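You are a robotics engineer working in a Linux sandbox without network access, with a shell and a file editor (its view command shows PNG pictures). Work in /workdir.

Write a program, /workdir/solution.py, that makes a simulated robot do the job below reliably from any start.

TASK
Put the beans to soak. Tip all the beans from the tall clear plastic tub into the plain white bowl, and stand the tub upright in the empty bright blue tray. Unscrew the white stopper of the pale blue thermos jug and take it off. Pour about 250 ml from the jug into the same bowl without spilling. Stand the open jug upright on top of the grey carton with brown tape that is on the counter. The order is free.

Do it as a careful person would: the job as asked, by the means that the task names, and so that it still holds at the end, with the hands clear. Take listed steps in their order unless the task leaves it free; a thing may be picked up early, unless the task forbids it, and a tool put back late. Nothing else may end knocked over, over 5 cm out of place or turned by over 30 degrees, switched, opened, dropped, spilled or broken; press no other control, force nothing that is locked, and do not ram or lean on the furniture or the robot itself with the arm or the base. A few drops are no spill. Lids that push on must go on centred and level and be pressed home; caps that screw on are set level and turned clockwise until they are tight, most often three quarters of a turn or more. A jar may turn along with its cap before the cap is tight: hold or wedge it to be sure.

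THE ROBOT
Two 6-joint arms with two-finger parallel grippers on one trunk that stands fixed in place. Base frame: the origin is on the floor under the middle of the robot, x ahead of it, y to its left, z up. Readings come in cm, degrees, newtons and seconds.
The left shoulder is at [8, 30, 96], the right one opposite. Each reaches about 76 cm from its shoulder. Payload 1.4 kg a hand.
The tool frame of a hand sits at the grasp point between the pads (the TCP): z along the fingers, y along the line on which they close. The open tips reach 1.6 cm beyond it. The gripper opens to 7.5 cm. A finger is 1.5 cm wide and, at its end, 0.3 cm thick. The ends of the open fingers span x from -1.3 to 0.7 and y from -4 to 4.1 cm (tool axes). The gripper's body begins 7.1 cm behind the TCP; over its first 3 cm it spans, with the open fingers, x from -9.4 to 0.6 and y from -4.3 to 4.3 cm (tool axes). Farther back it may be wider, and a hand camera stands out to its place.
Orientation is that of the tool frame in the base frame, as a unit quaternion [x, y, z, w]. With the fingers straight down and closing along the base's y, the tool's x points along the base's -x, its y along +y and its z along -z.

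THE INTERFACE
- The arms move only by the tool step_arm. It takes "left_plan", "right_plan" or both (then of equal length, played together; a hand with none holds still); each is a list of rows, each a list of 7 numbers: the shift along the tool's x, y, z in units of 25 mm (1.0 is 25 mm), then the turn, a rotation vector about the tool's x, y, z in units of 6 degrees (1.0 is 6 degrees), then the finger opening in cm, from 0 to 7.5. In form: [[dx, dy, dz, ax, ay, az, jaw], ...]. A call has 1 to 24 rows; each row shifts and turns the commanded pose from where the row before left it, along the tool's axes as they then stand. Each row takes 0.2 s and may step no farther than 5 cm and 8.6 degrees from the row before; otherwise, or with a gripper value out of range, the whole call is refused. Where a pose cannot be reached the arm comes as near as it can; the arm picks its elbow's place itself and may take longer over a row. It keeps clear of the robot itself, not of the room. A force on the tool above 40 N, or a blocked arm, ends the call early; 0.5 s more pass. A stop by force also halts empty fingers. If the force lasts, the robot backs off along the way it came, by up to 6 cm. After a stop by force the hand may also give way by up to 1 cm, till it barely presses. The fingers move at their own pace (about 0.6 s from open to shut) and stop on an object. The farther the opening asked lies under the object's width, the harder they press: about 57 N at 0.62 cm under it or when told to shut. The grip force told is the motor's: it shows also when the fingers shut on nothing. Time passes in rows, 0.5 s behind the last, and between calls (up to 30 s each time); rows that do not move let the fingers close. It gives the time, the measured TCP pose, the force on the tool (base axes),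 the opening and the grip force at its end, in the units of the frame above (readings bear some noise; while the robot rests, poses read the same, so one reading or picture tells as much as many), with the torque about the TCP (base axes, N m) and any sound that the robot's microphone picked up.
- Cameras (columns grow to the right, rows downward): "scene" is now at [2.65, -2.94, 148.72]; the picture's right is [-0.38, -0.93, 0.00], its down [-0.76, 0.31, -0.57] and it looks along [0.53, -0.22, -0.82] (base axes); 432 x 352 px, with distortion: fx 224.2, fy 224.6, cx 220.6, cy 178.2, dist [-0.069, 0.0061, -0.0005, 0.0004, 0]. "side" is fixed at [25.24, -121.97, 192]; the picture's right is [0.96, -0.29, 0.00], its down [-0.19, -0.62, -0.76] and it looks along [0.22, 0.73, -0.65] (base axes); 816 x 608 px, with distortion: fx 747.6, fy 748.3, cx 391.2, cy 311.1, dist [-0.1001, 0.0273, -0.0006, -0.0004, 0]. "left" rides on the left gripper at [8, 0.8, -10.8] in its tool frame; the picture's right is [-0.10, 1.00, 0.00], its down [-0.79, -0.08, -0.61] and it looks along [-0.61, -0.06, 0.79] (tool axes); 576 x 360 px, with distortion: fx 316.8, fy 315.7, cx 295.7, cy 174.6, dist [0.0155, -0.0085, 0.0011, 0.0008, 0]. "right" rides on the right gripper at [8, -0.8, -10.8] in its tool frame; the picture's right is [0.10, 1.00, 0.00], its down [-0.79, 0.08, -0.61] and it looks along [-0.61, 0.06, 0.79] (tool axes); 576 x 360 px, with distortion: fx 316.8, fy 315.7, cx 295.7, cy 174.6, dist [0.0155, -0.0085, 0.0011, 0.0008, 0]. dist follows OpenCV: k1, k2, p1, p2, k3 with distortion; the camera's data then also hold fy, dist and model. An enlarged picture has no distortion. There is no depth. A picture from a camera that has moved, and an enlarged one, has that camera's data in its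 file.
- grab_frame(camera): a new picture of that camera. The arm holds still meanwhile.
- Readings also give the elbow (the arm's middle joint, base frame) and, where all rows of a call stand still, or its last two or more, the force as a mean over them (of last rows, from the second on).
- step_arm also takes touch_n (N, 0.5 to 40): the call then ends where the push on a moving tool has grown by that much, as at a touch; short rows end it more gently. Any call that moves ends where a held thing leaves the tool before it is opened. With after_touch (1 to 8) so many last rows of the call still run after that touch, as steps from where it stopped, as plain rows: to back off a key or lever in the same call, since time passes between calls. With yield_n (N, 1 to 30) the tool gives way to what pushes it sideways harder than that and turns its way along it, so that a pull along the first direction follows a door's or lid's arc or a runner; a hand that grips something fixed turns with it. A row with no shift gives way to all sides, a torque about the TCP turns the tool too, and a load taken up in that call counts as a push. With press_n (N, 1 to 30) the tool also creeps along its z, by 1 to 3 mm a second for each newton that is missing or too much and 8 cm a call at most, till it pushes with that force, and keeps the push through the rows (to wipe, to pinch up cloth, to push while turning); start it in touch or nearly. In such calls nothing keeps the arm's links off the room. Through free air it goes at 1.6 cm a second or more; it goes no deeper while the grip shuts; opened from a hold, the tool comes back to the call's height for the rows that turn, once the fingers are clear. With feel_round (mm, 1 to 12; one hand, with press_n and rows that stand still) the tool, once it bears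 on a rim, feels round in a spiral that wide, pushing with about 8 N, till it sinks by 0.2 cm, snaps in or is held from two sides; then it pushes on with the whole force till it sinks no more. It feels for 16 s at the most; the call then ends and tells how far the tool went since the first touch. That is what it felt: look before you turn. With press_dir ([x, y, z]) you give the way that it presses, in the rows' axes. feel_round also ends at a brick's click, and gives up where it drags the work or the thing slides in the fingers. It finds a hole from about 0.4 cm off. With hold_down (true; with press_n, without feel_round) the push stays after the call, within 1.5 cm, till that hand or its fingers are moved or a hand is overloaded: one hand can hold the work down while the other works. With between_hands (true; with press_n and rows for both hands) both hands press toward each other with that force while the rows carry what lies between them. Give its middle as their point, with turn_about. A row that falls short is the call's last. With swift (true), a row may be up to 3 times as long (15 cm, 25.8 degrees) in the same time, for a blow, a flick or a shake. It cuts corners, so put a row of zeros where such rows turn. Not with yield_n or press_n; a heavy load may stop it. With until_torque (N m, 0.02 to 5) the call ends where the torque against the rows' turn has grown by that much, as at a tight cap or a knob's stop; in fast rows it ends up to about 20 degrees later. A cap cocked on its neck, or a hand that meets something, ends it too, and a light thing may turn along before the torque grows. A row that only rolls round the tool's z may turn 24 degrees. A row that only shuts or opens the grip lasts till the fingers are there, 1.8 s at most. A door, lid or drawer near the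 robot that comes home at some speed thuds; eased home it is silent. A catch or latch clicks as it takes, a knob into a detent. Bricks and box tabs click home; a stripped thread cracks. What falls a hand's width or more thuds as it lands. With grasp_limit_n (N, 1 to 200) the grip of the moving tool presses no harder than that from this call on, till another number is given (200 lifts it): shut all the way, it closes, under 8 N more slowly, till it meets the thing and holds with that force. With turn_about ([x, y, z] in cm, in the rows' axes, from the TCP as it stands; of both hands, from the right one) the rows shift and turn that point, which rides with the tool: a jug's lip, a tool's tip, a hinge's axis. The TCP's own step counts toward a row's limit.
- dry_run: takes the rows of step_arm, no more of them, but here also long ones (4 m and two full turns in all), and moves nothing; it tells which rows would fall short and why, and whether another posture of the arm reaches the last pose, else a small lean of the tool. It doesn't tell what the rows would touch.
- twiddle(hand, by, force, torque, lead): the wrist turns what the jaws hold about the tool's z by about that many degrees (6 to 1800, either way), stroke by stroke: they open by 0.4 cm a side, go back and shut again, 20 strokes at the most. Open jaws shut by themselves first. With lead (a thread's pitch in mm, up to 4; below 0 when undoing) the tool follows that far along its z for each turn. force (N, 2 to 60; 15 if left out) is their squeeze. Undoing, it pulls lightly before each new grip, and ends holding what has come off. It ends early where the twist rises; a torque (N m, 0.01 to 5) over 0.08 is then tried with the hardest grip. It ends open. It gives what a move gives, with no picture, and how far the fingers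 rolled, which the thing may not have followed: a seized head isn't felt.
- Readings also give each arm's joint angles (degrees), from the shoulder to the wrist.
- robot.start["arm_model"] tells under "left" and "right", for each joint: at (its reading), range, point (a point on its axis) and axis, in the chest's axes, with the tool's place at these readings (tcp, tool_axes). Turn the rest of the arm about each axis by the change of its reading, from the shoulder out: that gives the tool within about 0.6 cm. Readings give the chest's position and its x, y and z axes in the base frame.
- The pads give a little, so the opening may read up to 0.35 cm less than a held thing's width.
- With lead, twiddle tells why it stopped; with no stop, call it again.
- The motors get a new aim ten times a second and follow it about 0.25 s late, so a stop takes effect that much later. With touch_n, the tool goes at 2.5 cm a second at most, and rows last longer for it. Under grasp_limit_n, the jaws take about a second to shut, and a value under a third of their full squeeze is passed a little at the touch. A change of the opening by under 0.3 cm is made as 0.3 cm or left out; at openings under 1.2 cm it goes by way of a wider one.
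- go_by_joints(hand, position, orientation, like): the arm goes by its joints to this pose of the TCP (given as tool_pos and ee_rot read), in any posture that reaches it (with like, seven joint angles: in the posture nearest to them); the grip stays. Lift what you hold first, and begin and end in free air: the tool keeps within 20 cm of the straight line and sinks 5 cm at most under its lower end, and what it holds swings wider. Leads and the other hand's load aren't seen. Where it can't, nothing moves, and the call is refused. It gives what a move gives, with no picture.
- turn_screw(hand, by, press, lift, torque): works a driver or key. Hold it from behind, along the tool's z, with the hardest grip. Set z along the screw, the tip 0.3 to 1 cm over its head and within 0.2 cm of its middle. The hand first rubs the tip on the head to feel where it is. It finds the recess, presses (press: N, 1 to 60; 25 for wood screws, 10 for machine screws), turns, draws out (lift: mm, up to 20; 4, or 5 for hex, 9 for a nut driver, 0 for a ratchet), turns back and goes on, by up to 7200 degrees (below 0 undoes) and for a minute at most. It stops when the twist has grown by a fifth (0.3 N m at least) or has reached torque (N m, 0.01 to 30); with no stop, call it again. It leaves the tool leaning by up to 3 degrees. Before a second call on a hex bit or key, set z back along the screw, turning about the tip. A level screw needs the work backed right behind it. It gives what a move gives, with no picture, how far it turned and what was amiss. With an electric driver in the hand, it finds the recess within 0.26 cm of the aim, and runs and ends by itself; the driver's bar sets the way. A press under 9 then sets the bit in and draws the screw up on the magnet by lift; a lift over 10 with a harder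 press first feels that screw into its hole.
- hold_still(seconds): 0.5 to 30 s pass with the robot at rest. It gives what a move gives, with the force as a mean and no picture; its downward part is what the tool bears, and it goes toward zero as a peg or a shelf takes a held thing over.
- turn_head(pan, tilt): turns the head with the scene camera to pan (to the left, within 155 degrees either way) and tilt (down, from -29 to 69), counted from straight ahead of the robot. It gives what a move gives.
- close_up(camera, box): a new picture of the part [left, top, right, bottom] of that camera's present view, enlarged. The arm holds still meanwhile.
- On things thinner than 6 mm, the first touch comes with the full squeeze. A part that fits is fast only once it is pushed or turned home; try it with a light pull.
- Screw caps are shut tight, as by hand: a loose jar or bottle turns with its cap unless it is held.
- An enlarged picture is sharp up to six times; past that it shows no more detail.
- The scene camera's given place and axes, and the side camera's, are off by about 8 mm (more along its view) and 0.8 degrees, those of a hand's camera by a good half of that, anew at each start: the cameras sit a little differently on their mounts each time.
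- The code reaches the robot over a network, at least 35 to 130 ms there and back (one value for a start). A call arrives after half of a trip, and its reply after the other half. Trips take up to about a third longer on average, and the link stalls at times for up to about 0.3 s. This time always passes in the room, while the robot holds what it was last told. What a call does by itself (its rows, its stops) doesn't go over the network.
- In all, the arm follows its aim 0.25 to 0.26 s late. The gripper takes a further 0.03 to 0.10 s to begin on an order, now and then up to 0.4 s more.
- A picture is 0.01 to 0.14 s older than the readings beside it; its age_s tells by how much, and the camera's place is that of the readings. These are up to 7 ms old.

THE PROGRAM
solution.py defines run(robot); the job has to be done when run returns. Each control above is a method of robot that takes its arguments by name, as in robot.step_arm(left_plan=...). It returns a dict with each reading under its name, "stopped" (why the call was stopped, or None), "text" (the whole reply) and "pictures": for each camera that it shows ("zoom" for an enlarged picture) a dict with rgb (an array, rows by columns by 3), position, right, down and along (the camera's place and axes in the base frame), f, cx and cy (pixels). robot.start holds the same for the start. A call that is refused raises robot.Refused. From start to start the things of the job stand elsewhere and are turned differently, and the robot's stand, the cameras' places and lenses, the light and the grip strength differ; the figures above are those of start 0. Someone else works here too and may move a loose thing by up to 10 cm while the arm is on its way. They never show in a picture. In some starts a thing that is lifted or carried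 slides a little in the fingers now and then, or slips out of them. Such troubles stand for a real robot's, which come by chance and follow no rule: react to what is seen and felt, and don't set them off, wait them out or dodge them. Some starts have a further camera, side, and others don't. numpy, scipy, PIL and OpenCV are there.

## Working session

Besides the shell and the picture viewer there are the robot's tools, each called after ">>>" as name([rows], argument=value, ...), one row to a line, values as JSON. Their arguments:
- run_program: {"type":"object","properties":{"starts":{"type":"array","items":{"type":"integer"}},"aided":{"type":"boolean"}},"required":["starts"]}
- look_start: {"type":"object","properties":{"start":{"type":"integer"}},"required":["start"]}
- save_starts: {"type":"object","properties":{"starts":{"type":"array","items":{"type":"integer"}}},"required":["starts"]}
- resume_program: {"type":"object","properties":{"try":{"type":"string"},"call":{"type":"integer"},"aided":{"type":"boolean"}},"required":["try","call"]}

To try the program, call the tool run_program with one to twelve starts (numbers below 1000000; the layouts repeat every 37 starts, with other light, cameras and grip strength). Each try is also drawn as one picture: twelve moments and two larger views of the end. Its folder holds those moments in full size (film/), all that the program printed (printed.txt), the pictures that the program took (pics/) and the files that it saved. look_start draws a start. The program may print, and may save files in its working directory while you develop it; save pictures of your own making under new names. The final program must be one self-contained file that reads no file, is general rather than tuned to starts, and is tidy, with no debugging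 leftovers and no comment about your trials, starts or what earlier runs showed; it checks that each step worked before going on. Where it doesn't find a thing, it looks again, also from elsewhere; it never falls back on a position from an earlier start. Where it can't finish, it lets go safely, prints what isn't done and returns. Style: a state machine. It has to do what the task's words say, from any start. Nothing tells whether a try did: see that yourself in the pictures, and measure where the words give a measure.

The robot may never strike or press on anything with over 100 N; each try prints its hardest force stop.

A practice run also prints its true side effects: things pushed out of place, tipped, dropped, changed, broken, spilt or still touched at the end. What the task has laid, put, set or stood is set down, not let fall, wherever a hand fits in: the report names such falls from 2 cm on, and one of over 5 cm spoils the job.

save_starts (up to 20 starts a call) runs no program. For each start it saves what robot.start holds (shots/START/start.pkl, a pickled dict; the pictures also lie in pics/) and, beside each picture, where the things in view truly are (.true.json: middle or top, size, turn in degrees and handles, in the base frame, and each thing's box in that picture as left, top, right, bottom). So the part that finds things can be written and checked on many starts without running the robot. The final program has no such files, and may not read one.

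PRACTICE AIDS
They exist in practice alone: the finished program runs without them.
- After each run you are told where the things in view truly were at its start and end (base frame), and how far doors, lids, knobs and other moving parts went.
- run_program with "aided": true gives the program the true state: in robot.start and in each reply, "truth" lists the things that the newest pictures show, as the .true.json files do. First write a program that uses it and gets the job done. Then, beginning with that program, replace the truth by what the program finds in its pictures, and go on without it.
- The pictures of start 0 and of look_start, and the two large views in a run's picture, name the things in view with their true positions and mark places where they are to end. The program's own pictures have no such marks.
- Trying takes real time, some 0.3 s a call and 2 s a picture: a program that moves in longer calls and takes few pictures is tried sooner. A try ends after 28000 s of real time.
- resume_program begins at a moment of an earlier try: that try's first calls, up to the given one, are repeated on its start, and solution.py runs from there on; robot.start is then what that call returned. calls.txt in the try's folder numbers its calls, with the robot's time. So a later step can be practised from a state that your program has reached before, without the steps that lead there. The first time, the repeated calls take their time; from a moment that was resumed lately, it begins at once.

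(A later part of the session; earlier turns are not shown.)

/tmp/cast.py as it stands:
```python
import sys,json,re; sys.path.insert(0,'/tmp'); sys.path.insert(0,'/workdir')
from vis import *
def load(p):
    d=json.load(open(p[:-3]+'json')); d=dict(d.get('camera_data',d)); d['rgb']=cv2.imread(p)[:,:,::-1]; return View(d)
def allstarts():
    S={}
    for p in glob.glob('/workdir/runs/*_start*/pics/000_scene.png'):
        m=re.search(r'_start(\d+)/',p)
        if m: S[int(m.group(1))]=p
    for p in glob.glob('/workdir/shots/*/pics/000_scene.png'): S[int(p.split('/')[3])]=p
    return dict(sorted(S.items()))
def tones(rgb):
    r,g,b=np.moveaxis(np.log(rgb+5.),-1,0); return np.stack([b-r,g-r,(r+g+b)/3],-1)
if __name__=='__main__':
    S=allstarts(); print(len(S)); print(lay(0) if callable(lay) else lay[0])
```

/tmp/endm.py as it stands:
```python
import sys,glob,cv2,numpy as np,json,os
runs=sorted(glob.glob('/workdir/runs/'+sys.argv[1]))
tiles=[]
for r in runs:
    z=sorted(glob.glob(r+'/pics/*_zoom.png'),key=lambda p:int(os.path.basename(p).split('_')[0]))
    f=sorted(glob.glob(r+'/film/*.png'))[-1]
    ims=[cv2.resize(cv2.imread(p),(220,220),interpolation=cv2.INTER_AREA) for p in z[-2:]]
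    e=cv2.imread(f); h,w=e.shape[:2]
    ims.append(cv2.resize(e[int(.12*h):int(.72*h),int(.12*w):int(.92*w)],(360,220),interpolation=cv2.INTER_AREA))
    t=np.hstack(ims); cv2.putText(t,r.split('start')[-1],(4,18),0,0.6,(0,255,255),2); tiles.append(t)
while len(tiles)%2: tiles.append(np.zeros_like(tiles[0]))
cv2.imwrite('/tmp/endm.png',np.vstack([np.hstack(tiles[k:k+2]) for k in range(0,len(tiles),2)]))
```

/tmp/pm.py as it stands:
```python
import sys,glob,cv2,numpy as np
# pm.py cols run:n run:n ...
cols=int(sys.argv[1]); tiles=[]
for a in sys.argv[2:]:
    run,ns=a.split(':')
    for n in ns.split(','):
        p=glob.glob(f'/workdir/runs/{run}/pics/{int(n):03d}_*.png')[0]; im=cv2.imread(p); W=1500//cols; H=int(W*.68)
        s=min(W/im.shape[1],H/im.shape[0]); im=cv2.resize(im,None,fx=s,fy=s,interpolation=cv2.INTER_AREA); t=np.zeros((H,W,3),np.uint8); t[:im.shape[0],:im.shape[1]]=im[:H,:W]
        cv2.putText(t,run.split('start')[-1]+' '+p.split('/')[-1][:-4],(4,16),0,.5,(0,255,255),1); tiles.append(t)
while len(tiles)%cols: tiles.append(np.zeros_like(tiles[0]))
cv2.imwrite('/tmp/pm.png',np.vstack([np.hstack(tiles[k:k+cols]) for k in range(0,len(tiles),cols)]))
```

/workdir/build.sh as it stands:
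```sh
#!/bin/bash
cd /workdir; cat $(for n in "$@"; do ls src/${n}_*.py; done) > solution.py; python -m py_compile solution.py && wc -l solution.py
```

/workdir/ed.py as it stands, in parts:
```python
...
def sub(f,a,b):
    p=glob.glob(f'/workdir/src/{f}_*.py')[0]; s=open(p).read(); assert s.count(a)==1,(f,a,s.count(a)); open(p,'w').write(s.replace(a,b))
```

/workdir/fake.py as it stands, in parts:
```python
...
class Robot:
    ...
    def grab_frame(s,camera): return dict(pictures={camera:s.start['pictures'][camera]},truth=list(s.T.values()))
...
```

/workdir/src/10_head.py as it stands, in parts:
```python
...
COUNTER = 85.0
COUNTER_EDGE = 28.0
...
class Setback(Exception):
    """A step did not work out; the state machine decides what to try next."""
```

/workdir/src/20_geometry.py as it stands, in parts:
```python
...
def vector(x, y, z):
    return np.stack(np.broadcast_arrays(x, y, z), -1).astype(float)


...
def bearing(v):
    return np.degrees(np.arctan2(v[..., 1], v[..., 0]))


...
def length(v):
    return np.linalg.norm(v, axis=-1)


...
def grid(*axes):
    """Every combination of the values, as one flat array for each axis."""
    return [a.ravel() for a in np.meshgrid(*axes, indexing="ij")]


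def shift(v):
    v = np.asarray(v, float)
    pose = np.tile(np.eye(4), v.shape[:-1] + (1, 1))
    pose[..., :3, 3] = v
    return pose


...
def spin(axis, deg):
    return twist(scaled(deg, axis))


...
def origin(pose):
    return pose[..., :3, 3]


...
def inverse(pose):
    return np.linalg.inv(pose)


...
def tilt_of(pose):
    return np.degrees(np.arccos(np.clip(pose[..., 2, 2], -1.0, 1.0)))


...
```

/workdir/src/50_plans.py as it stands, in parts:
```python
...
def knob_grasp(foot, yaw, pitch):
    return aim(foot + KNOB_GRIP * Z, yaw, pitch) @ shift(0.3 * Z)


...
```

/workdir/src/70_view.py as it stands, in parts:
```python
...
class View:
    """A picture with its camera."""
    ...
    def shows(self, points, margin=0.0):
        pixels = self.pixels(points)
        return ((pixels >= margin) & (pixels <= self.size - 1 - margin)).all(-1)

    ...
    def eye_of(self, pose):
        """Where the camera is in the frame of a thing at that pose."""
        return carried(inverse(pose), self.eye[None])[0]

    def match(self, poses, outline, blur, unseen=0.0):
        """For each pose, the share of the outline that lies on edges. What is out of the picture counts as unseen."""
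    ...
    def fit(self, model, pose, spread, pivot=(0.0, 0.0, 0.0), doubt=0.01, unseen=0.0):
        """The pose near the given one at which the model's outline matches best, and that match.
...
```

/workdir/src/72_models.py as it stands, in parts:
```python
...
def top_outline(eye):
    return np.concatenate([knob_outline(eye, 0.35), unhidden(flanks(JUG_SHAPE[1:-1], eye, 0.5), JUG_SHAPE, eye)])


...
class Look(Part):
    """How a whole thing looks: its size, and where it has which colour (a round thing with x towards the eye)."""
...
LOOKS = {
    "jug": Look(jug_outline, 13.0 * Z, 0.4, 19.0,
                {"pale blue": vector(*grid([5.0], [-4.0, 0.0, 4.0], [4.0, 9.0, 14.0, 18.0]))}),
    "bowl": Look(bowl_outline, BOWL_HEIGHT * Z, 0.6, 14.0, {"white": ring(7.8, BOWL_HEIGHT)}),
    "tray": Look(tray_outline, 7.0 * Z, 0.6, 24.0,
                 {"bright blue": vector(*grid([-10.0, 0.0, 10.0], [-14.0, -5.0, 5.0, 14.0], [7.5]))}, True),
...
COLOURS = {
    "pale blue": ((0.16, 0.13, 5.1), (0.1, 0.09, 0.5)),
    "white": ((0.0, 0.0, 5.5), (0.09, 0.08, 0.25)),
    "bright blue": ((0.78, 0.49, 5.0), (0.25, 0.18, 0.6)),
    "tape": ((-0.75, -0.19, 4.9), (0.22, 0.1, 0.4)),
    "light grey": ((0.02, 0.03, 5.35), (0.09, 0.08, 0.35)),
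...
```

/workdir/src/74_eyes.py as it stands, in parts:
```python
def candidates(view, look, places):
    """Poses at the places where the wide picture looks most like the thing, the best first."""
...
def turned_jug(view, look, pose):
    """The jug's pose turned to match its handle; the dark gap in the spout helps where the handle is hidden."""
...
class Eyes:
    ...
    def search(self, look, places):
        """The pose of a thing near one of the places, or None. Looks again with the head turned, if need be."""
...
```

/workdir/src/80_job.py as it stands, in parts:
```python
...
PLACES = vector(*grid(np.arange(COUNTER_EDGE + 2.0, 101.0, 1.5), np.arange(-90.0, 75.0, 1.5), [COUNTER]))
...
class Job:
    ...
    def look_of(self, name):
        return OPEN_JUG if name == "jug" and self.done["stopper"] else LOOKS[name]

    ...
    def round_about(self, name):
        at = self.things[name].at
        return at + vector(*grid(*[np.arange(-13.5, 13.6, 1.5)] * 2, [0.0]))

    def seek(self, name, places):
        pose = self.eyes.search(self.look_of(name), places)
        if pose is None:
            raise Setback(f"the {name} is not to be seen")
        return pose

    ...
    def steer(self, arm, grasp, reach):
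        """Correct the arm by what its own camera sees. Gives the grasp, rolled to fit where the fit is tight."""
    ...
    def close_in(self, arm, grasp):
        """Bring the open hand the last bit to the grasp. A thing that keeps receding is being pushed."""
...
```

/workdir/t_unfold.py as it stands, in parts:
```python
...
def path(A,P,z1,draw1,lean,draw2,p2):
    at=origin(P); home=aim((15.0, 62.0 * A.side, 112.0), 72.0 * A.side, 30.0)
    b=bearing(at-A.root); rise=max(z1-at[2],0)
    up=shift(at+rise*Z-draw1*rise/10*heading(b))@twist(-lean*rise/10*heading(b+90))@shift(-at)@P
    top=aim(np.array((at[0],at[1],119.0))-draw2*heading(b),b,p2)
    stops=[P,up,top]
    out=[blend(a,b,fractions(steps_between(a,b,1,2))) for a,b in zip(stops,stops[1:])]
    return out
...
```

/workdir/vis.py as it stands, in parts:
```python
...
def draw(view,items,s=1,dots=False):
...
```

```bash
cd /workdir; cat ed.py; cat > /tmp/c4.py <<'E'
from cast import *
import os
PL=vector(*grid(np.arange(COUNTER_EDGE + 2.0, 101.0, 1.5), np.arange(-90.0, 75.0, 1.5), [COUNTER]))
look=LOOKS['jug']; spread=(4.0,4.0,3.0,2.0,2.0,8.0)
def one(ws,zs):
    c=candidates(load(ws),look,PL); out=[]
    for p,z in zip(c,zs):
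        v=load(z); b=v.fit(bare_jug_outline,p,spread,look.middle); t=turned_jug(v,look,b[0]); f,mm=v.fit(look.outline,t,spread,look.middle)
        out.append(f'{origin(f).round(0)} {mm:.2f}')
    return out
for run in sorted(glob.glob('/workdir/runs/04[02]_*')):
    ps=sorted(glob.glob(run+'/pics/*.png')); i=[k for k,p in enumerate(ps) if 'zoom' in p][0]
    print(os.path.basename(run),one(ps[i-1],ps[i:i+3]),flush=True)
r='/workdir/runs/042_start232/pics/'
print(one(r+'038_scene.png',[r+f'0{k}_zoom.png' for k in (39,40,41)]))
E
cd /tmp; time python c4.py
```

```text
import glob
def sub(f,a,b):
    p=glob.glob(f'/workdir/src/{f}_*.py')[0]; s=open(p).read(); assert s.count(a)==1,(f,a,s.count(a)); open(p,'w').write(s.replace(a,b))
040_start212 ['[49. 25. 82.] 0.72', '[59. 34. 85.] 0.24', '[ 76. -49.  79.] 0.39']
040_start213 ['[47. 25. 86.] 0.64', '[47. 25. 86.] 0.61', '[62. 31. 86.] 0.16']
040_start214 ['[42. 21. 86.] 0.74', '[53. 30. 83.] 0.24', '[ 83. -42.  82.] 0.46']
040_start215 ['[52. 10. 85.] 0.63', '[53. 11. 84.] 0.52', '[52. 10. 85.] 0.63']
040_start216 ['[42. 20. 85.] 0.62', '[55. 29. 81.] 0.24', '[ 82. -43.  82.] 0.41']
040_start217 ['[ 38. -15.  86.] 0.68', '[ 38. -15.  85.] 0.54']
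040_start218 ['[44. 16. 84.] 0.64', '[44. 16. 85.] 0.63']
040_start219 ['[37. -8. 85.] 0.65', '[38. -8. 84.] 0.61', '[ 60. -11.  81.] 0.27']
040_start220 ['[47. 35. 85.] 0.65', '[47. 35. 85.] 0.65', '[60. 47. 85.] 0.22']
040_start221 ['[40. 22. 86.] 0.69', '[48. 28. 86.] 0.20']
040_start222 ['[45.  0. 87.] 0.67', '[59.  2. 85.] 0.24', '[44.  6. 85.] 0.25']
040_start223 ['[41.  5. 86.] 0.66', '[41.  5. 85.] 0.62', '[49.  0. 81.] 0.29']
042_start224 ['[42.  3. 85.] 0.71', '[42.  3. 85.] 0.72', '[62.  8. 87.] 0.24']
042_start225 ['[37.  7. 86.] 0.66', '[40.  8. 85.] 0.46', '[56. 11. 86.] 0.22']
042_start226 ['[39. 14. 85.] 0.65', '[47. 18. 87.] 0.17', '[98. 43. 82.] 0.16']
042_start227 ['[46. 15. 85.] 0.63', '[59. 19. 83.] 0.21', '[46. 15. 85.] 0.49']
042_start228 ['[53. 25. 85.] 0.67', '[63. 29. 89.] 0.19', '[53. 25. 85.] 0.69']
042_start230 ['[38. -7. 85.] 0.66', '[38. -7. 85.] 0.60', '[56. -7. 83.] 0.28']
042_start231 ['[38. 18. 86.] 0.63', '[39. 19. 86.] 0.66', '[44. 16. 82.] 0.28']
042_start232 ['[ 77. -50.  84.] 0.37', '[65.  9. 84.] 0.33', '[ 80. -51.  81.] 0.39']
042_start233 ['[48. 19. 85.] 0.64', '[62. 28. 81.] 0.23', '[65. 18. 88.] 0.23']
042_start234 ['[46. -0. 83.] 0.63', '[46. -0. 84.] 0.60', '[60. -1. 81.] 0.19']
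042_start235 ['[57.  3. 84.] 0.69', '[68.  3. 87.] 0.22', '[56.  3. 84.] 0.65']
['[ 77. -50.  83.] 0.40', '[68.  9. 84.] 0.32', '[ 79. -51.  81.] 0.40']
real	1m41.516s
user	1m34.368s
sys	0m5.137s
```

```bash
cd /workdir; cp -r src old/v35_check 2>/dev/null; diff -r old/v35 old/v35_check >/dev/null && rm -r old/v35_check; grep -n "View(" src/*.py fake.py | cut -c1-150; python - <<'E'
from ed import sub
sub(70,'''    """A picture with its camera."""

    def __init__(self, picture, mount=np.eye(4)):
        self.rgb = np.asarray(picture["rgb"], np.float32)
''','''    """A picture with its camera, the correction of that camera's mount, and its colour cast."""

    def __init__(self, picture, mount=np.eye(4), cast=0.0):
        self.rgb, self.cast = np.asarray(picture["rgb"], np.float32), cast
''')
sub(70,'''    def edges(self, blur):''','''    def tones(self):
        """log(blue / red), log(green / red) and log(brightness) of each pixel, without the cast."""
        red, green, blue = np.moveaxis(np.log(cv2.GaussianBlur(self.rgb, (0, 0), 0.8) + 5.0), -1, 0)
        return np.dstack([blue - red, green - red, (red + green + blue) / 3.0]) - self.cast

    def edges(self, blur):''')
sub(72,'''    red, green, blue = np.moveaxis(np.log(cv2.GaussianBlur(view.rgb, (0, 0), 0.8) + 5.0), -1, 0)
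    tones = np.dstack([blue - red, green - red, (red + green + blue) / 3.0])
    middle, spread = COLOURS[colour]
    return np.exp(-0.5 * length((tones - middle) / spread) ** 2).astype(np.float32)
''','''    middle, spread = COLOURS[colour]
    return np.exp(-0.5 * length((view.tones() - middle) / spread) ** 2).astype(np.float32)


def colour_cast(view):
    """The tint of the bright, faintly coloured parts of a wide picture, most of which are truly white or grey."""
    tones = view.tones()[view.rgb.max(-1) < 250.0]
    tones = tones[length(tones[:, :2]) < 0.4]
    return np.median(tones[tones[:, 2] > np.percentile(tones[:, 2], 85.0)], 0) * (1.0, 1.0, 0.0)
''')
sub(72,'''    "jug": Look(jug_outline, 13.0 * Z, 0.4, 19.0,''','''    "jug": Look(jug_outline, 13.0 * Z, 0.52, 19.0,''')
sub(72,'''OPEN_JUG = replace(LOOKS["jug"], outline=open_jug_outline)
''','''SHUT_JUG = replace(LOOKS["jug"], least_match=0.4)       # near its known place, nothing else can be taken for it
OPEN_JUG = replace(SHUT_JUG, outline=open_jug_outline)
''')
sub(74,'''        self.floor_plan = None
        self.clutter = []
''','''        self.cast = colour_cast(self.wide)
        self.floor_plan = None
        self.clutter = []
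''')
sub(74,'''        return View(self.robot.grab_frame(camera=camera)["pictures"][camera], self.mounts[camera])
''','''        picture = self.robot.grab_frame(camera=camera)["pictures"][camera]
        return View(picture, self.mounts[camera], self.cast if camera == "scene" else 0.0)
''')
sub(74,'''self.mounts["scene"])

    # ------------------------------------------------------------ finding''','''self.mounts["scene"], self.cast)

    # ------------------------------------------------------------ finding''')
sub(80,'''        return OPEN_JUG if name == "jug" and self.done["stopper"] else LOOKS[name]
''','''        if name == "jug":
            return OPEN_JUG if self.done["stopper"] else SHUT_JUG
        return LOOKS[name]
''')
sub(80,'''    def seek(self, name, places):
        pose = self.eyes.search(self.look_of(name), places)
''','''    def seek(self, name, look, places):
        pose = self.eyes.search(look, places)
''')
sub(80,'''        pose = self.seek(name, self.round_about(name))
''','''        pose = self.seek(name, self.look_of(name), self.round_about(name))
''')
sub(80,'''{name: self.seek(name, PLACES) for name in LOOKS}''','''{name: self.seek(name, look, PLACES) for name, look in LOOKS.items()}''')
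E
grep -n "seek\|LOOKS\[\"jug\"\]" src/*.py fake.py | cut -c1-170
cat > /tmp/c5.py <<'E'
from cast import *
import os
PL=vector(*grid(np.arange(COUNTER_EDGE + 2.0, 101.0, 1.5), np.arange(-90.0, 75.0, 1.5), [COUNTER]))
S=allstarts(); R=np.load('/tmp/R.npy')
E=np.array([colour_cast(load(S[int(n)]))[:2] for n in R[:,0]])
def mad(d): d=d[np.isfinite(d).all(-1)]; m=np.median(d,0); return m,1.48*np.median(abs(d-m),0),np.percentile(abs(d-m),90,axis=0)
print('est',E.mean(0),E.std(0),E.min(0),E.max(0),'carton',*mad(R[:,7:9]-E),'jug',*mad(R[:,10:12]-E),'232',E[R[:,0]==232])
E
cd /tmp; python c5.py
```

```text
src/74_eyes.py:67:        self.wide = View(robot.start["pictures"]["scene"])
src/74_eyes.py:74:        return View(self.robot.grab_frame(camera=camera)["pictures"][camera], self.mounts[camera])
src/74_eyes.py:82:        view = View(self.robot.start["pictures"][arm.hand])
src/74_eyes.py:113:        return View(reply["pictures"]["zoom"], self.mounts["scene"])
src/72_models.py:150:SHUT_JUG = replace(LOOKS["jug"], least_match=0.4)       # near its known place, nothing else can be taken for it
src/72_models.py:152:HELD_JUG = replace(LOOKS["jug"], outline=held_jug_outline, least_match=0.36)
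src/80_job.py:62:    def seek(self, name, look, places):
src/80_job.py:70:        pose = self.seek(name, self.look_of(name), self.round_about(name))
src/80_job.py:257:        poses = {name: self.seek(name, look, PLACES) for name, look in LOOKS.items()}
est [0.   0.01] [0.04 0.02] [-0.11 -0.05] [0.17 0.12] carton [0.02 0.02] [0.01 0.01] [0.06 0.03] jug [0.14 0.11] [0.03 0.02] [0.07 0.05] 232 [[0.17 0.12]]
```

```bash
cd /tmp; cat > c6.py <<'E'
from cast import *
import os
from multiprocessing import Pool
PL=vector(*grid(np.arange(COUNTER_EDGE + 2.0, 101.0, 1.5), np.arange(-90.0, 75.0, 1.5), [COUNTER]))
L={i:lay(i)[1] for i in range(37)}
N={'jug':'thermos stopper','bowl':'noodle bowl','tray':'blue tray','carton':'spare straw carton','tub':'bean tub'}
def job(a):
    n,p0,p,fake=a; T=L[n%37]; v=load(p); v0=load(p0)
    if fake is not None:
        for w in (v,v0): w.rgb=np.clip(w.rgb*np.exp(np.array(fake,np.float32)),0,255)
    c=colour_cast(v0); out=[]
    for name,tn in N.items():
        if tn not in T: out.append(name+':?'); continue
        at=np.array((*T[tn].get('centre',T[tn].get('top'))[:2],85.)); r=[]
        if not v.shows(at+5*Z,10): out.append(name+':-'); continue
        for cast in (0.,c):
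            v.cast=cast; d=[length(origin(q)-at) for q in candidates(v,LOOKS[name],PL)]; k=[i for i,x in enumerate(d) if x<5]
            r.append(str(k[0]) if k else 'X')
        out.append(name+':'+'>'.join(r))
    return n,fake,c[:2],out
J=[]
for run in sorted(glob.glob('/workdir/runs/039_*')+glob.glob('/workdir/runs/04[02]_*')):
    ps=sorted(glob.glob(run+'/pics/*scene.png')); J.append((int(run.split('start')[1]),ps[0],ps[1],None))
J+=[(n,a,b,f) for (n,a,b,_),f in zip(J[:12],[(-.1,.03,.1),(.1,-.03,-.1),(0,.1,0),(0,-.1,0),(.25,.25,.25),(-.3,-.3,-.3)]*2)]
with Pool(2) as P:
    for n,f,c,o in P.imap(job,J):
        bad=[x for x in o if not x.endswith('0>0')]
        if bad or f: print(n,f,c,bad,flush=True)
E
time OMP_NUM_THREADS=1 python c6.py
```

```text
217 None [ 0.01 -0.  ] ['jug:?']
232 None [0.17 0.12] ['jug:X>0']
200 (-0.1, 0.03, 0.1) [0.2  0.12] ['jug:X>0']
201 (0.1, -0.03, -0.1) [-0.17 -0.12] ['jug:X>0', 'carton:1>0', 'tub:X>0']
202 (0, 0.1, 0) [0.01 0.11] []
203 (0, -0.1, 0) [-0.03 -0.11] ['tub:2>0']
204 (0.25, 0.25, 0.25) [0.03 0.01] []
205 (-0.3, -0.3, -0.3) [0.01 0.01] ['tub:1>1']
206 (-0.1, 0.03, 0.1) [0.14 0.12] ['jug:X>0', 'carton:1>0', 'tub:1>0']
207 (0.1, -0.03, -0.1) [-0.2  -0.13] ['jug:X>0', 'bowl:X>0', 'tub:X>0']
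208 (0, 0.1, 0) [0.06 0.13] []
209 (0, -0.1, 0) [ 0.04 -0.07] []
210 (0.25, 0.25, 0.25) [-0.06  0.01] []
211 (-0.3, -0.3, -0.3) [-0.01 -0.  ] ['tub:X>X']
real	0m37.493s
user	1m6.453s
sys	0m4.383s
```

```bash
cd /workdir; cat runs/042_start227/printed.txt; ls runs/042_start227/pics | grep png | awk -F_ '$1>=205 && $1<=345' | tr '\n' ' '; sed -n '190,216p;285,303p' runs/042_start227/calls.txt | tr '\n' ';'
```

```text
unscrew: the right hand does not see the jug
unscrew: the right hand does not see the jug
The bowl holds 250 ml.
217_right.png 221_right.png 236_right.png 241_right.png 258_scene.png 259_zoom.png 260_zoom.png 261_zoom.png 262_zoom.png 263_zoom.png 264_zoom.png 265_zoom.png 266_zoom.png 267_zoom.png 268_scene.png 269_zoom.png 270_zoom.png 271_zoom.png 273_zoom.png 274_scene.png 275_zoom.png 276_zoom.png 277_zoom.png 278_left.png 280_left.png 283_left.png 291_right.png 293_right.png 296_right.png 298_right.png 313_right.png 317_right.png 332_right.png 190 209.2 s go_by_joints;191 209.3 s grab_frame;192 211.1 s step_arm;193 211.9 s go_by_joints;194 212.7 s go_by_joints;195 212.8 s grab_frame;196 214.8 s step_arm;197 215.6 s go_by_joints;198 216.7 s hold_still;199 220.5 s step_arm;200 221.6 s hold_still;201 222.4 s step_arm;202 223.2 s go_by_joints;203 224.0 s go_by_joints;204 225.4 s step_arm;205 226.8 s step_arm;206 229.7 s step_arm;207 230.5 s step_arm;208 231.3 s go_by_joints;209 231.4 s grab_frame;210 233.2 s step_arm;211 233.9 s go_by_joints;212 234.7 s go_by_joints;213 234.8 s grab_frame;214 236.5 s hold_still;215 237.6 s hold_still;216 238.3 s go_by_joints;285 325.0 s go_by_joints;286 325.1 s grab_frame;287 327.0 s step_arm;288 327.8 s go_by_joints;289 328.9 s hold_still;290 332.7 s step_arm;291 333.7 s hold_still;292 335.1 s step_arm;293 335.9 s go_by_joints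;294 336.7 s go_by_joints;295 338.1 s step_arm;296 339.3 s step_arm;297 342.3 s step_arm;298 343.3 s step_arm;299 344.1 s go_by_joints;300 344.1 s grab_frame;301 345.7 s hold_still;302 346.8 s hold_still;303 347.6 s go_by_joints;
```

```bash
cd /tmp; cat > c7.py <<'E'
from cast import *
import os
from multiprocessing import Pool
PL=vector(*grid(np.arange(COUNTER_EDGE + 2.0, 101.0, 1.5), np.arange(-90.0, 75.0, 1.5), [COUNTER]))
N={'jug':'thermos stopper','bowl':'noodle bowl','tray':'blue tray','carton':'spare straw carton','tub':'bean tub'}
def job(a):
    n,p=a; T={t['name']:t for t in json.load(open(f'/workdir/shots/{n%37}/pics/000_scene.true.json'))['things']}; v=load(p)
    v.cast=colour_cast(v); out=[]
    for name,tn in N.items():
        if tn not in T: continue
        at=np.array((*T[tn].get('centre',T[tn].get('top'))[:2],85.))
        if not v.shows(at+5*Z,20): continue
        d=[length(origin(q)-at) for q in candidates(v,LOOKS[name],PL)]; k=[i for i,x in enumerate(d) if x<5]
        out.append((name,k[0] if k else 9))
    return n,out
S=allstarts(); res={}
with Pool(2) as P:
    for n,o in P.imap(job,list(S.items())):
        for name,k in o: res.setdefault((name,n%37),[]).append((n,k))
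for key,r in sorted(res.items()):
    ks=[k for _,k in r]
    if max(ks)>0: print(key,r)
E
time OMP_NUM_THREADS=1 python c7.py; cd /workdir; python /tmp/pm.py 4 042_start227:217,221,236,241,313,317,332,298
```

```text
('carton', 31) [(31, 9), (68, 1), (216, 0), (1030, 0)]
('jug', 21) [(21, 9), (58, 9), (206, 9), (1020, 9)]
('tub', 20) [(20, 0), (57, 1), (205, 0), (1019, 0)]
('tub', 29) [(29, 0), (66, 9), (103, 0), (214, 9), (1028, 0)]
('tub', 35) [(35, 1), (72, 0), (220, 1), (1034, 0)]
real	1m0.000s
user	1m48.178s
sys	0m6.398s
```

View /tmp/pm.png

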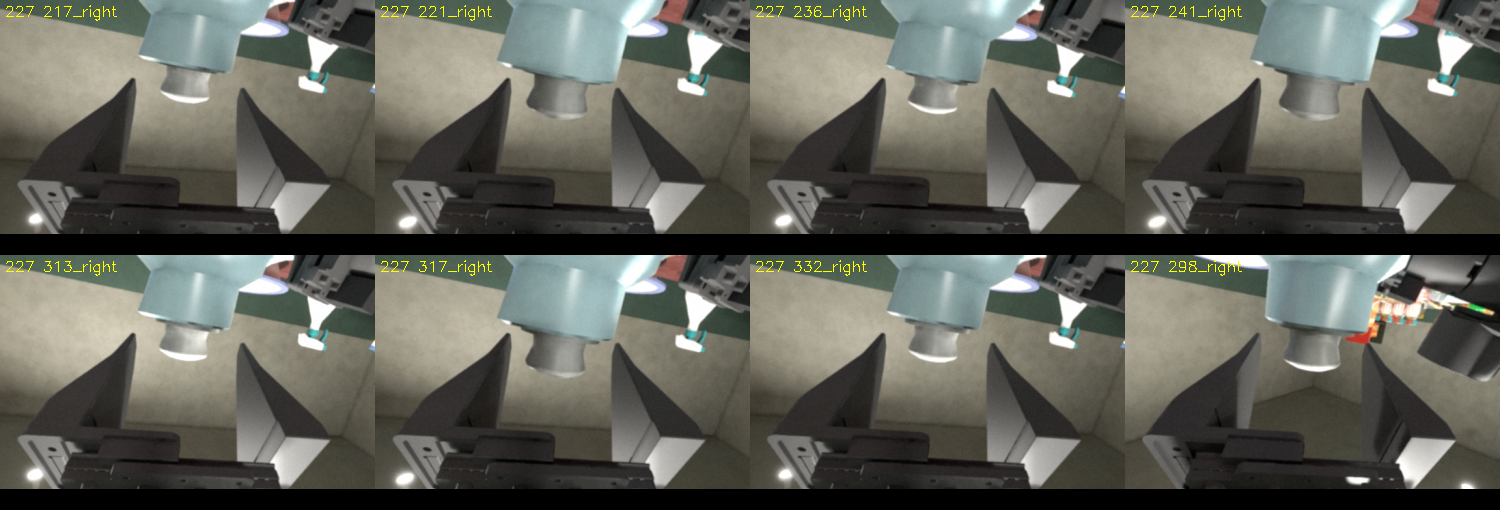

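```bash
cd /tmp; cat > c8.py <<'E'
from cast import *
run='/workdir/runs/042_start227/pics/'
ims=[]
for n in (217,221,236,241,313,317,332,298):
    v=load(run+f'{n}_right.png')
    # point on the knob: pixel approx, distance by guess
    tool=v.pose@inverse(np.array([[0.10,-0.79,-0.61,8],[1.0,0.08,0.06,-.8],[0,-.61,.79,-10.8],[0,0,0,1.]]))
    at=origin(tool); g=shift(at-25.3*Z)
    best=max((v.fit(top_outline,g@spin(Z,y),(3.5,3.5,3.5,8,8,25),24*Z) for y in range(0,360,45)),key=lambda f:f[1])
    print(n,origin(best[0]),round(float(bearing(best[0][:3,0]))),round(float(tilt_of(best[0])),1),round(best[1],2), [round(float(v.match(best[0][None]@spin(Z,t),top_outline(v.eye_of(best[0]@spin(Z,t))),1.2)[0]),2) for t in (-30,-15,0,15,30)])
    ims.append(draw(v,[(best[0],top_outline,(0,255,0))])[:250,130:470])
cv2.imwrite('/tmp/o.png',np.vstack([np.hstack(ims[:4]),np.hstack(ims[4:])]))
E
python c8.py
```

```text
217 [45.17 15.69 86.67] -6 7.8 0.4 [0.32, 0.33, 0.33, 0.33, 0.33]
221 [51.44 15.42 90.07] 57 9.4 0.36 [0.32, 0.32, 0.33, 0.29, 0.27]
236 [46.   15.94 86.87] 158 9.8 0.38 [0.25, 0.25, 0.33, 0.31, 0.31]
241 [50.   15.19 89.81] 66 9.2 0.33 [0.25, 0.25, 0.31, 0.28, 0.23]
313 [45.2  15.59 86.48] -50 7.0 0.38 [0.27, 0.3, 0.32, 0.3, 0.3]
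317 [51.02 14.65 89.85] 158 8.6 0.34 [0.2, 0.21, 0.28, 0.25, 0.24]
332 [44.63 15.76 86.43] -2 8.1 0.35 [0.28, 0.28, 0.3, 0.28, 0.29]
298 [43.88 16.81 86.4 ] 83 7.6 0.4 [0.3, 0.29, 0.29, 0.29, 0.26]
```

View /tmp/o.png

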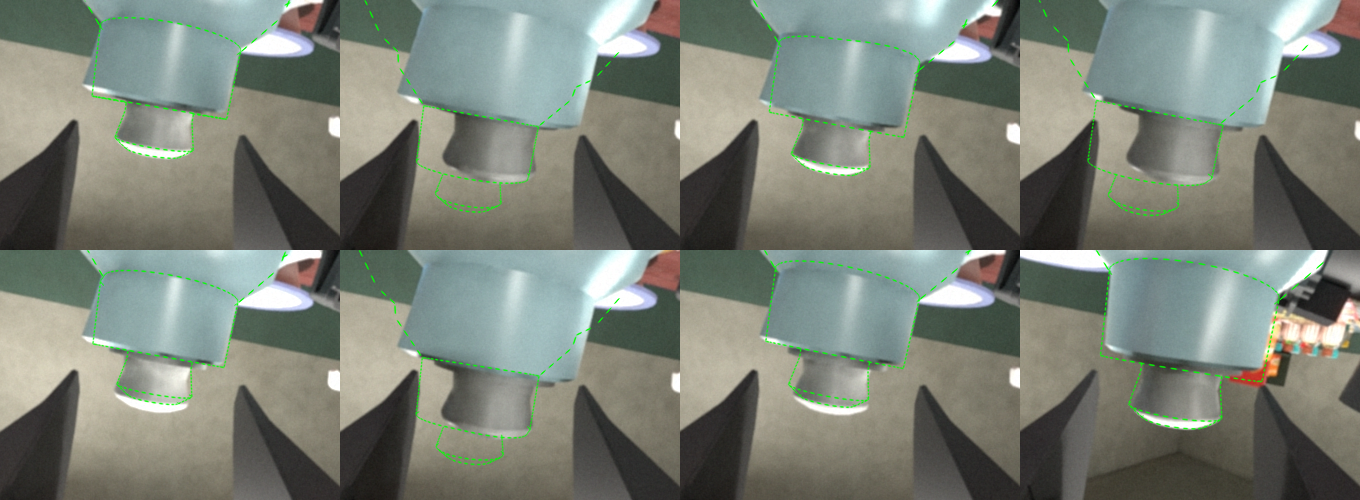

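```bash
cd /workdir; python - <<'E'
from ed import sub
sub(80,'''    def steer(self, arm, grasp, reach):
        """Correct the arm by what its own camera sees. Gives the grasp, rolled to fit where the fit is tight."""''','''    def steer(self, arm, grasp, reach, sure=False):
        """Correct the arm by what its own camera sees. Gives the grasp, rolled to fit where the fit is tight.

        A thing whose place is sure, as both hands have just held it, need not be made out in the picture.
        """''')
sub(80,'''        if seen is None:
            raise Setback(f"the {arm.hand} hand does not see''','''        if seen is None and sure:
            return grasp
        if seen is None:
            raise Setback(f"the {arm.hand} hand does not see''')
sub(80,'''    def close_in(self, arm, grasp):''','''    def close_in(self, arm, grasp, sure=False):''')
sub(80,'''self.steer(arm, grasp, 2.5), 1.2)''','''self.steer(arm, grasp, 2.5, sure), 1.2)''')
sub(80,'''goal = self.steer(arm, grasp, 1.5)''','''goal = self.steer(arm, grasp, 1.5, sure)''')
sub(80,'''self.close_in(arm, knob_grasp(jug.at, first, pitch))''','''self.close_in(arm, knob_grasp(jug.at, first, pitch), sure=True)''')
E
grep -n "steer\|close_in\|seek\|search\|take\b\|def take\|close_up" src/95* src/96* fake.py | cut -c1-160; ./build.sh 10 20 30 40 50 60 70 72 74 80 95 96; for n in 0 5 10; do timeout 200 python fake.py $n 2>&1 | tail -2 | cut -c1-200; done
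```

```text
src/96_aided.py:29:            if name in ('grab_frame', 'close_up'): LAST.update(pic=r, cam=kw['camera'])
src/96_aided.py:41:                        if 'so far' not in l and (k not in KINDS or re.search('short|clear|sound|thud|stop|left the|slip|slid', l)): say('   
fake.py:30:    def close_up(s,camera,box): return dict(pictures={'zoom':s.start['pictures'][camera]},truth=list(s.T.values()))
fake.py:36:Eyes.search=lambda self,look,places:(JOB[0].things.get(NAME(look)) or TH[NAME(look)]).pose
2104 solution.py
The bowl holds 224 ml.
0 right sim 455 calls 407 cpu 13 3
The bowl holds 224 ml.
5 left sim 332 calls 284 cpu 12 1
The bowl holds 224 ml.
10 left sim 387 calls 338 cpu 12 2
```

```bash
cd /workdir; python /tmp/endm.py '042_*'; sed -n '420,600p' src/80_job.py
```

```text
        if water < WANTED_ML - AFTERFLOW_ML - 5.0:
            raise Setback(f"only {water:.0f} ml are in the bowl")
        print(f"The bowl holds {water:.0f} ml.")
        self.done["water"] = True
        return self.place_jug

    def meter(self, arm, bowl, jugs):
        """Tilt the jug through its poses, ever more slowly, till what still runs will be enough; then tilt it back."""
        def tilted(deg):
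            k = min(np.searchsorted(JUG_TILTS, deg, "right"), len(jugs) - 1)
            t = (deg - JUG_TILTS[k - 1]) / (JUG_TILTS[k] - JUG_TILTS[k - 1])
            return arm.load.tool_at(blend(jugs[k - 1], jugs[k], np.array([t]))[0])

        tilt, weight = JUG_TILTS[0], arm.load.weight
        before = last = water = self.eyes.water_in(bowl)
        try:
            while water + 0.5 * (water - last) + AFTERFLOW_ML < WANTED_ML and tilt < JUG_TILTS[-1]:
                if water < before + 20.0:
                    tilt += np.interp(tilt, (70.0, 86.0), (7.0, 1.3))
                else:
                    tilt += 1.0 if water < 0.45 * WANTED_ML else 0.4
                arm.follow([tilted(tilt)])
                if 77.0 < tilt < 82.0:
                    self.check_jug(arm)
                last, water = water, self.eyes.water_in(bowl)
                arm.load.weight = weight - (water - before) / 100.0
        finally:
            for deg in np.linspace(tilt, JUG_TILTS[0], 6)[1:] if arm.laden and not arm.askew else ():
                arm.hop(tilted(deg))

    def place_jug(self):
        arm = self.holder
        self.check_jug(arm)
        for rise in (6.0, 4.0):
            tools, costs = carton_options(arm, arm.load, self.things["carton"], self.solids(arm))
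            if np.isinf(costs).all():
                return self.change_hands
            goal = tools[np.argmin(costs + length(origin(tools) - origin(arm.pose)) / 50.0)] @ arm.load.pose
            arm.travel(arm.load.tool_at(shift(rise * Z) @ goal), self.solids(arm))
            arm.weigh()
            arm.settle(0.5, 2)
            self.check_jug(arm)
        self.confirm("carton")
        arm.land(arm.load.tool_at(goal))
        self.withdraw(arm)
        return self.review

    def change_hands(self):
        """The jug does not get to its next place as it is held: stand it down for the hand that reaches best."""
        if self.done["water"]:                          # in pouring, an arm with this grip would hide the bowl
            self.turner.jug_side = self.holder.jug_side
        costs = [self.jug_costs(arm)[self.done["water"]] for arm in self.arms]
        if self.arms[cheapest(costs, "neither hand reaches far enough with the jug")] is self.turner:
            self.holder, self.turner = self.turner, self.holder
        return self.let_go

    # ------------------------------------------------------------ states: the tub

    def take_tub(self):
        tub, solids = self.locate("tub"), self.solids(None, "tub")
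        uses = [lambda arm, load: tipping_options(arm, load, self.things["bowl"], solids),
                lambda arm, load: tray_options(arm, load, self.things["tray"], self.solids(arm, "tub", "tray"))]
        arm, grasp = plan_tub_grasp(self.arms, tub, uses, solids)
        self.tipper = arm
        self.reach_for(arm, BY_SIDES, grasp)
        arm.set_jaw(0.0)
        arm.check_grip()
        arm.relax()
        load = tub_load(shift(self.things.pop("tub").at) @ spin(Z, yaw_of(arm.pose)), arm.pose)
        arm.correct(arm.bias * (0.6, 0.6, 0.0))         # much of it comes from nudging the tub, and holds only here
        arm.lift(load, 5.0)
        return self.place_tub if self.done["beans"] else self.tip_beans

    def tip_beans(self):
        arm = self.tipper
        for loyalty in (0.0, 0.02):
            self.regauge(arm)
            paths, costs = tipping_options(arm, arm.load, self.things["bowl"], self.solids(arm))
            costs += loyalty * length(rotvec(inverse(arm.pose) @ paths[:, 0]))
            tools = paths[cheapest(costs, "the tub does not reach the bowl")]
            arm.travel(tools[0], self.solids(arm))
        self.confirm("bowl")
        arm.settle(0.4, 2)
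        arm.follow(blend(tools[:-1], tools[1:], fractions(6)).reshape(-1, 4, 4))
        arm.follow(tools[[-2, -2, -1, -1, -1] * 3])
        arm.load.weight = 0.3
        arm.glide(TUB_RETURN @ tools[-1])
        arm.follow(TUB_RETURN @ blend(tools[:0:-1], tools[-2::-1], fractions(2)).reshape(-1, 4, 4))
        return self.check_beans

    def check_beans(self):
        """Show the inside of the tub to the head camera, and look for the heap in the bowl."""
        arm = self.tipper
        tools, costs = showing_options(arm, arm.load, self.eyes.wide.eye, self.solids(arm))
        arm.travel(tools[cheapest(costs, "the tub cannot be shown")], self.solids(arm))
        self.regauge(arm)
        self.done["beans"] = not self.eyes.beans_in_tub(arm.held)
        return self.place_tub if self.done["beans"] or self.visits[self.tip_beans] > 3 else self.tip_beans

    def place_tub(self):
        arm = self.tipper
        self.refresh("tray")
        self.regauge(arm)
        paths, costs = tray_options(arm, arm.load, self.things["tray"], self.solids(arm, "tray"))
        path = paths[cheapest(costs, "the tub does not reach the tray")] @ arm.load.pose
        arm.travel(arm.load.tool_at(path[0]), self.solids(arm))
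        arm.settle(0.4, 2)
        self.regauge(arm)
        self.confirm("tray")
        arm.glide(arm.load.tool_at(path[1]))
        arm.land(arm.load.tool_at(path[2]))
        self.withdraw(arm)
        return self.review


def run(robot):
    Job(robot).run()
```

View /tmp/endm.png

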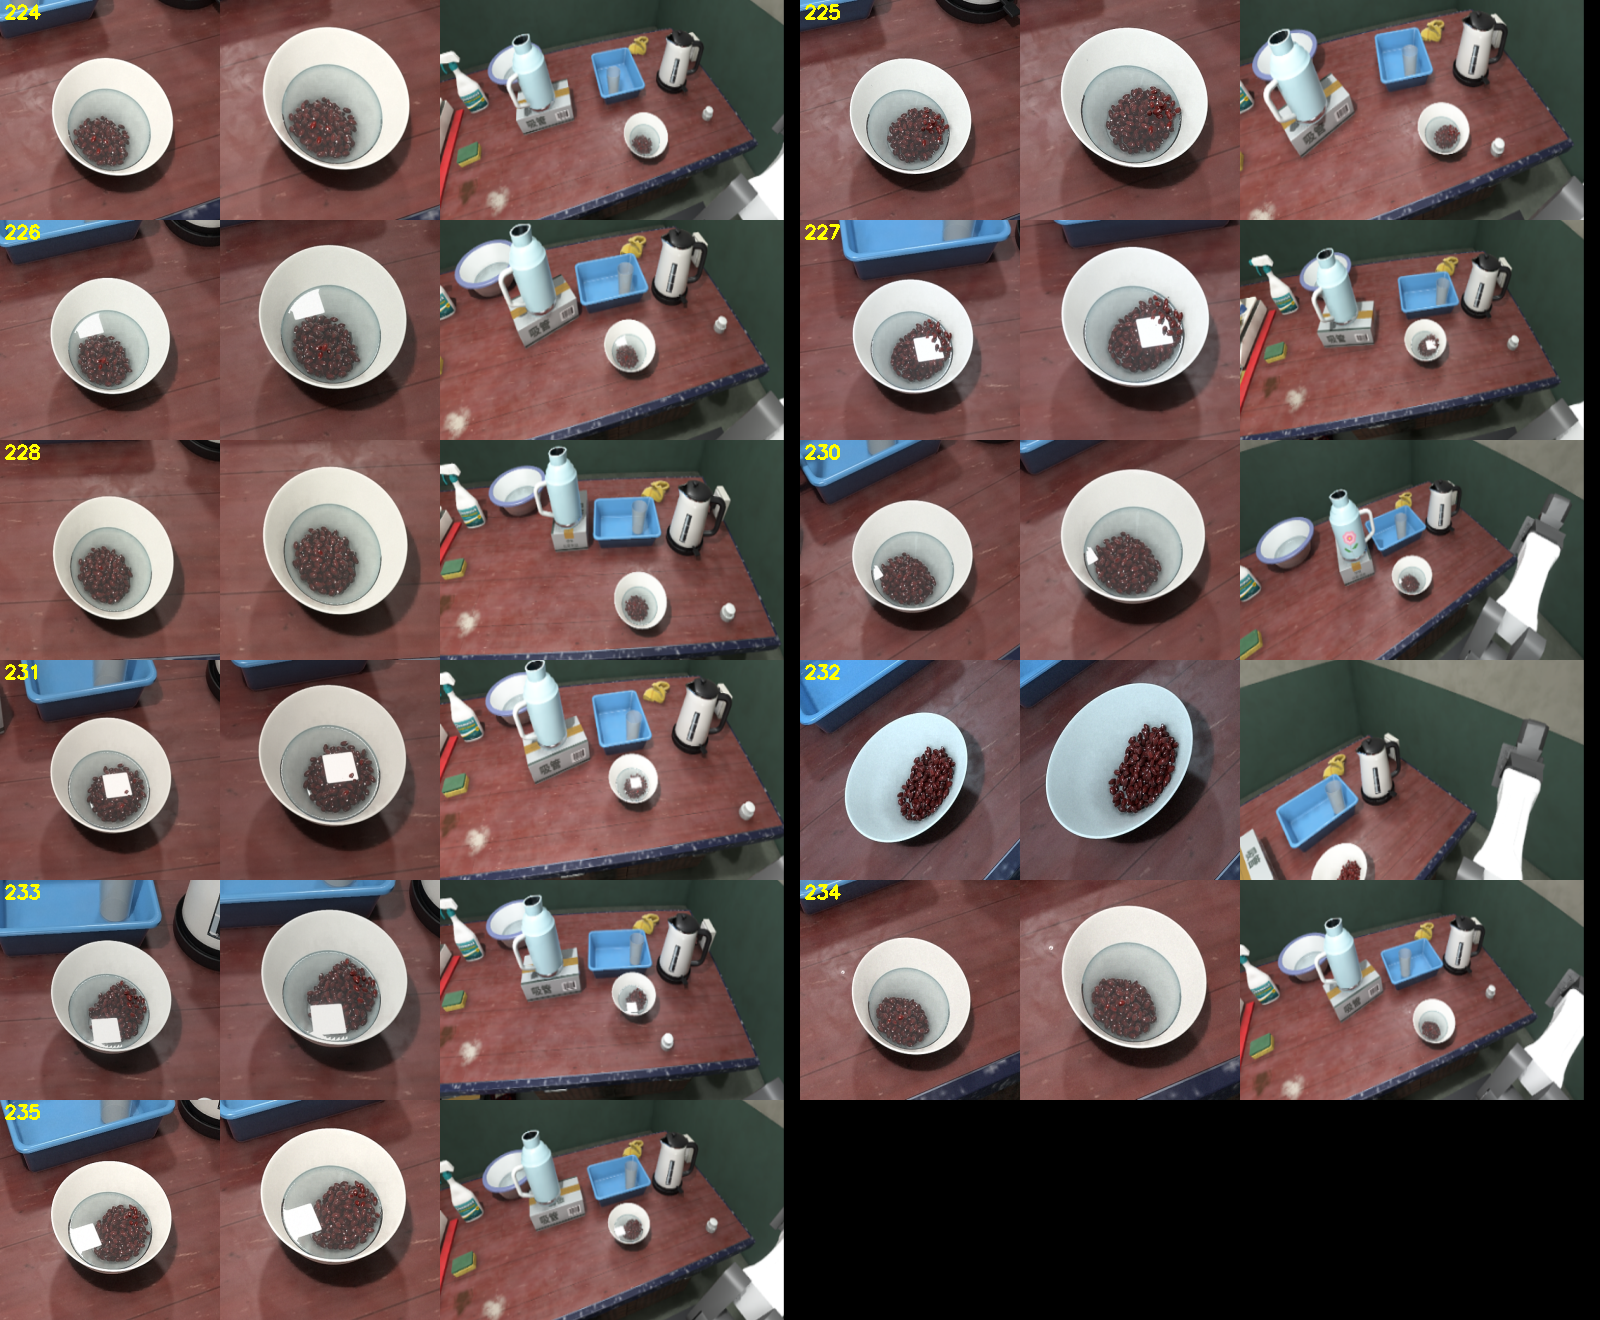

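```bash
cd /workdir; cp -r src old/v36; ./build.sh 10 20 30 40 50 60 70 72 74 80; python -c "import solution"; awk 'length>120' solution.py | wc -l; python -m pyflakes solution.py 2>&1 | head
```

```text
1979 solution.py
0
python3.13: No module named pyflakes
```

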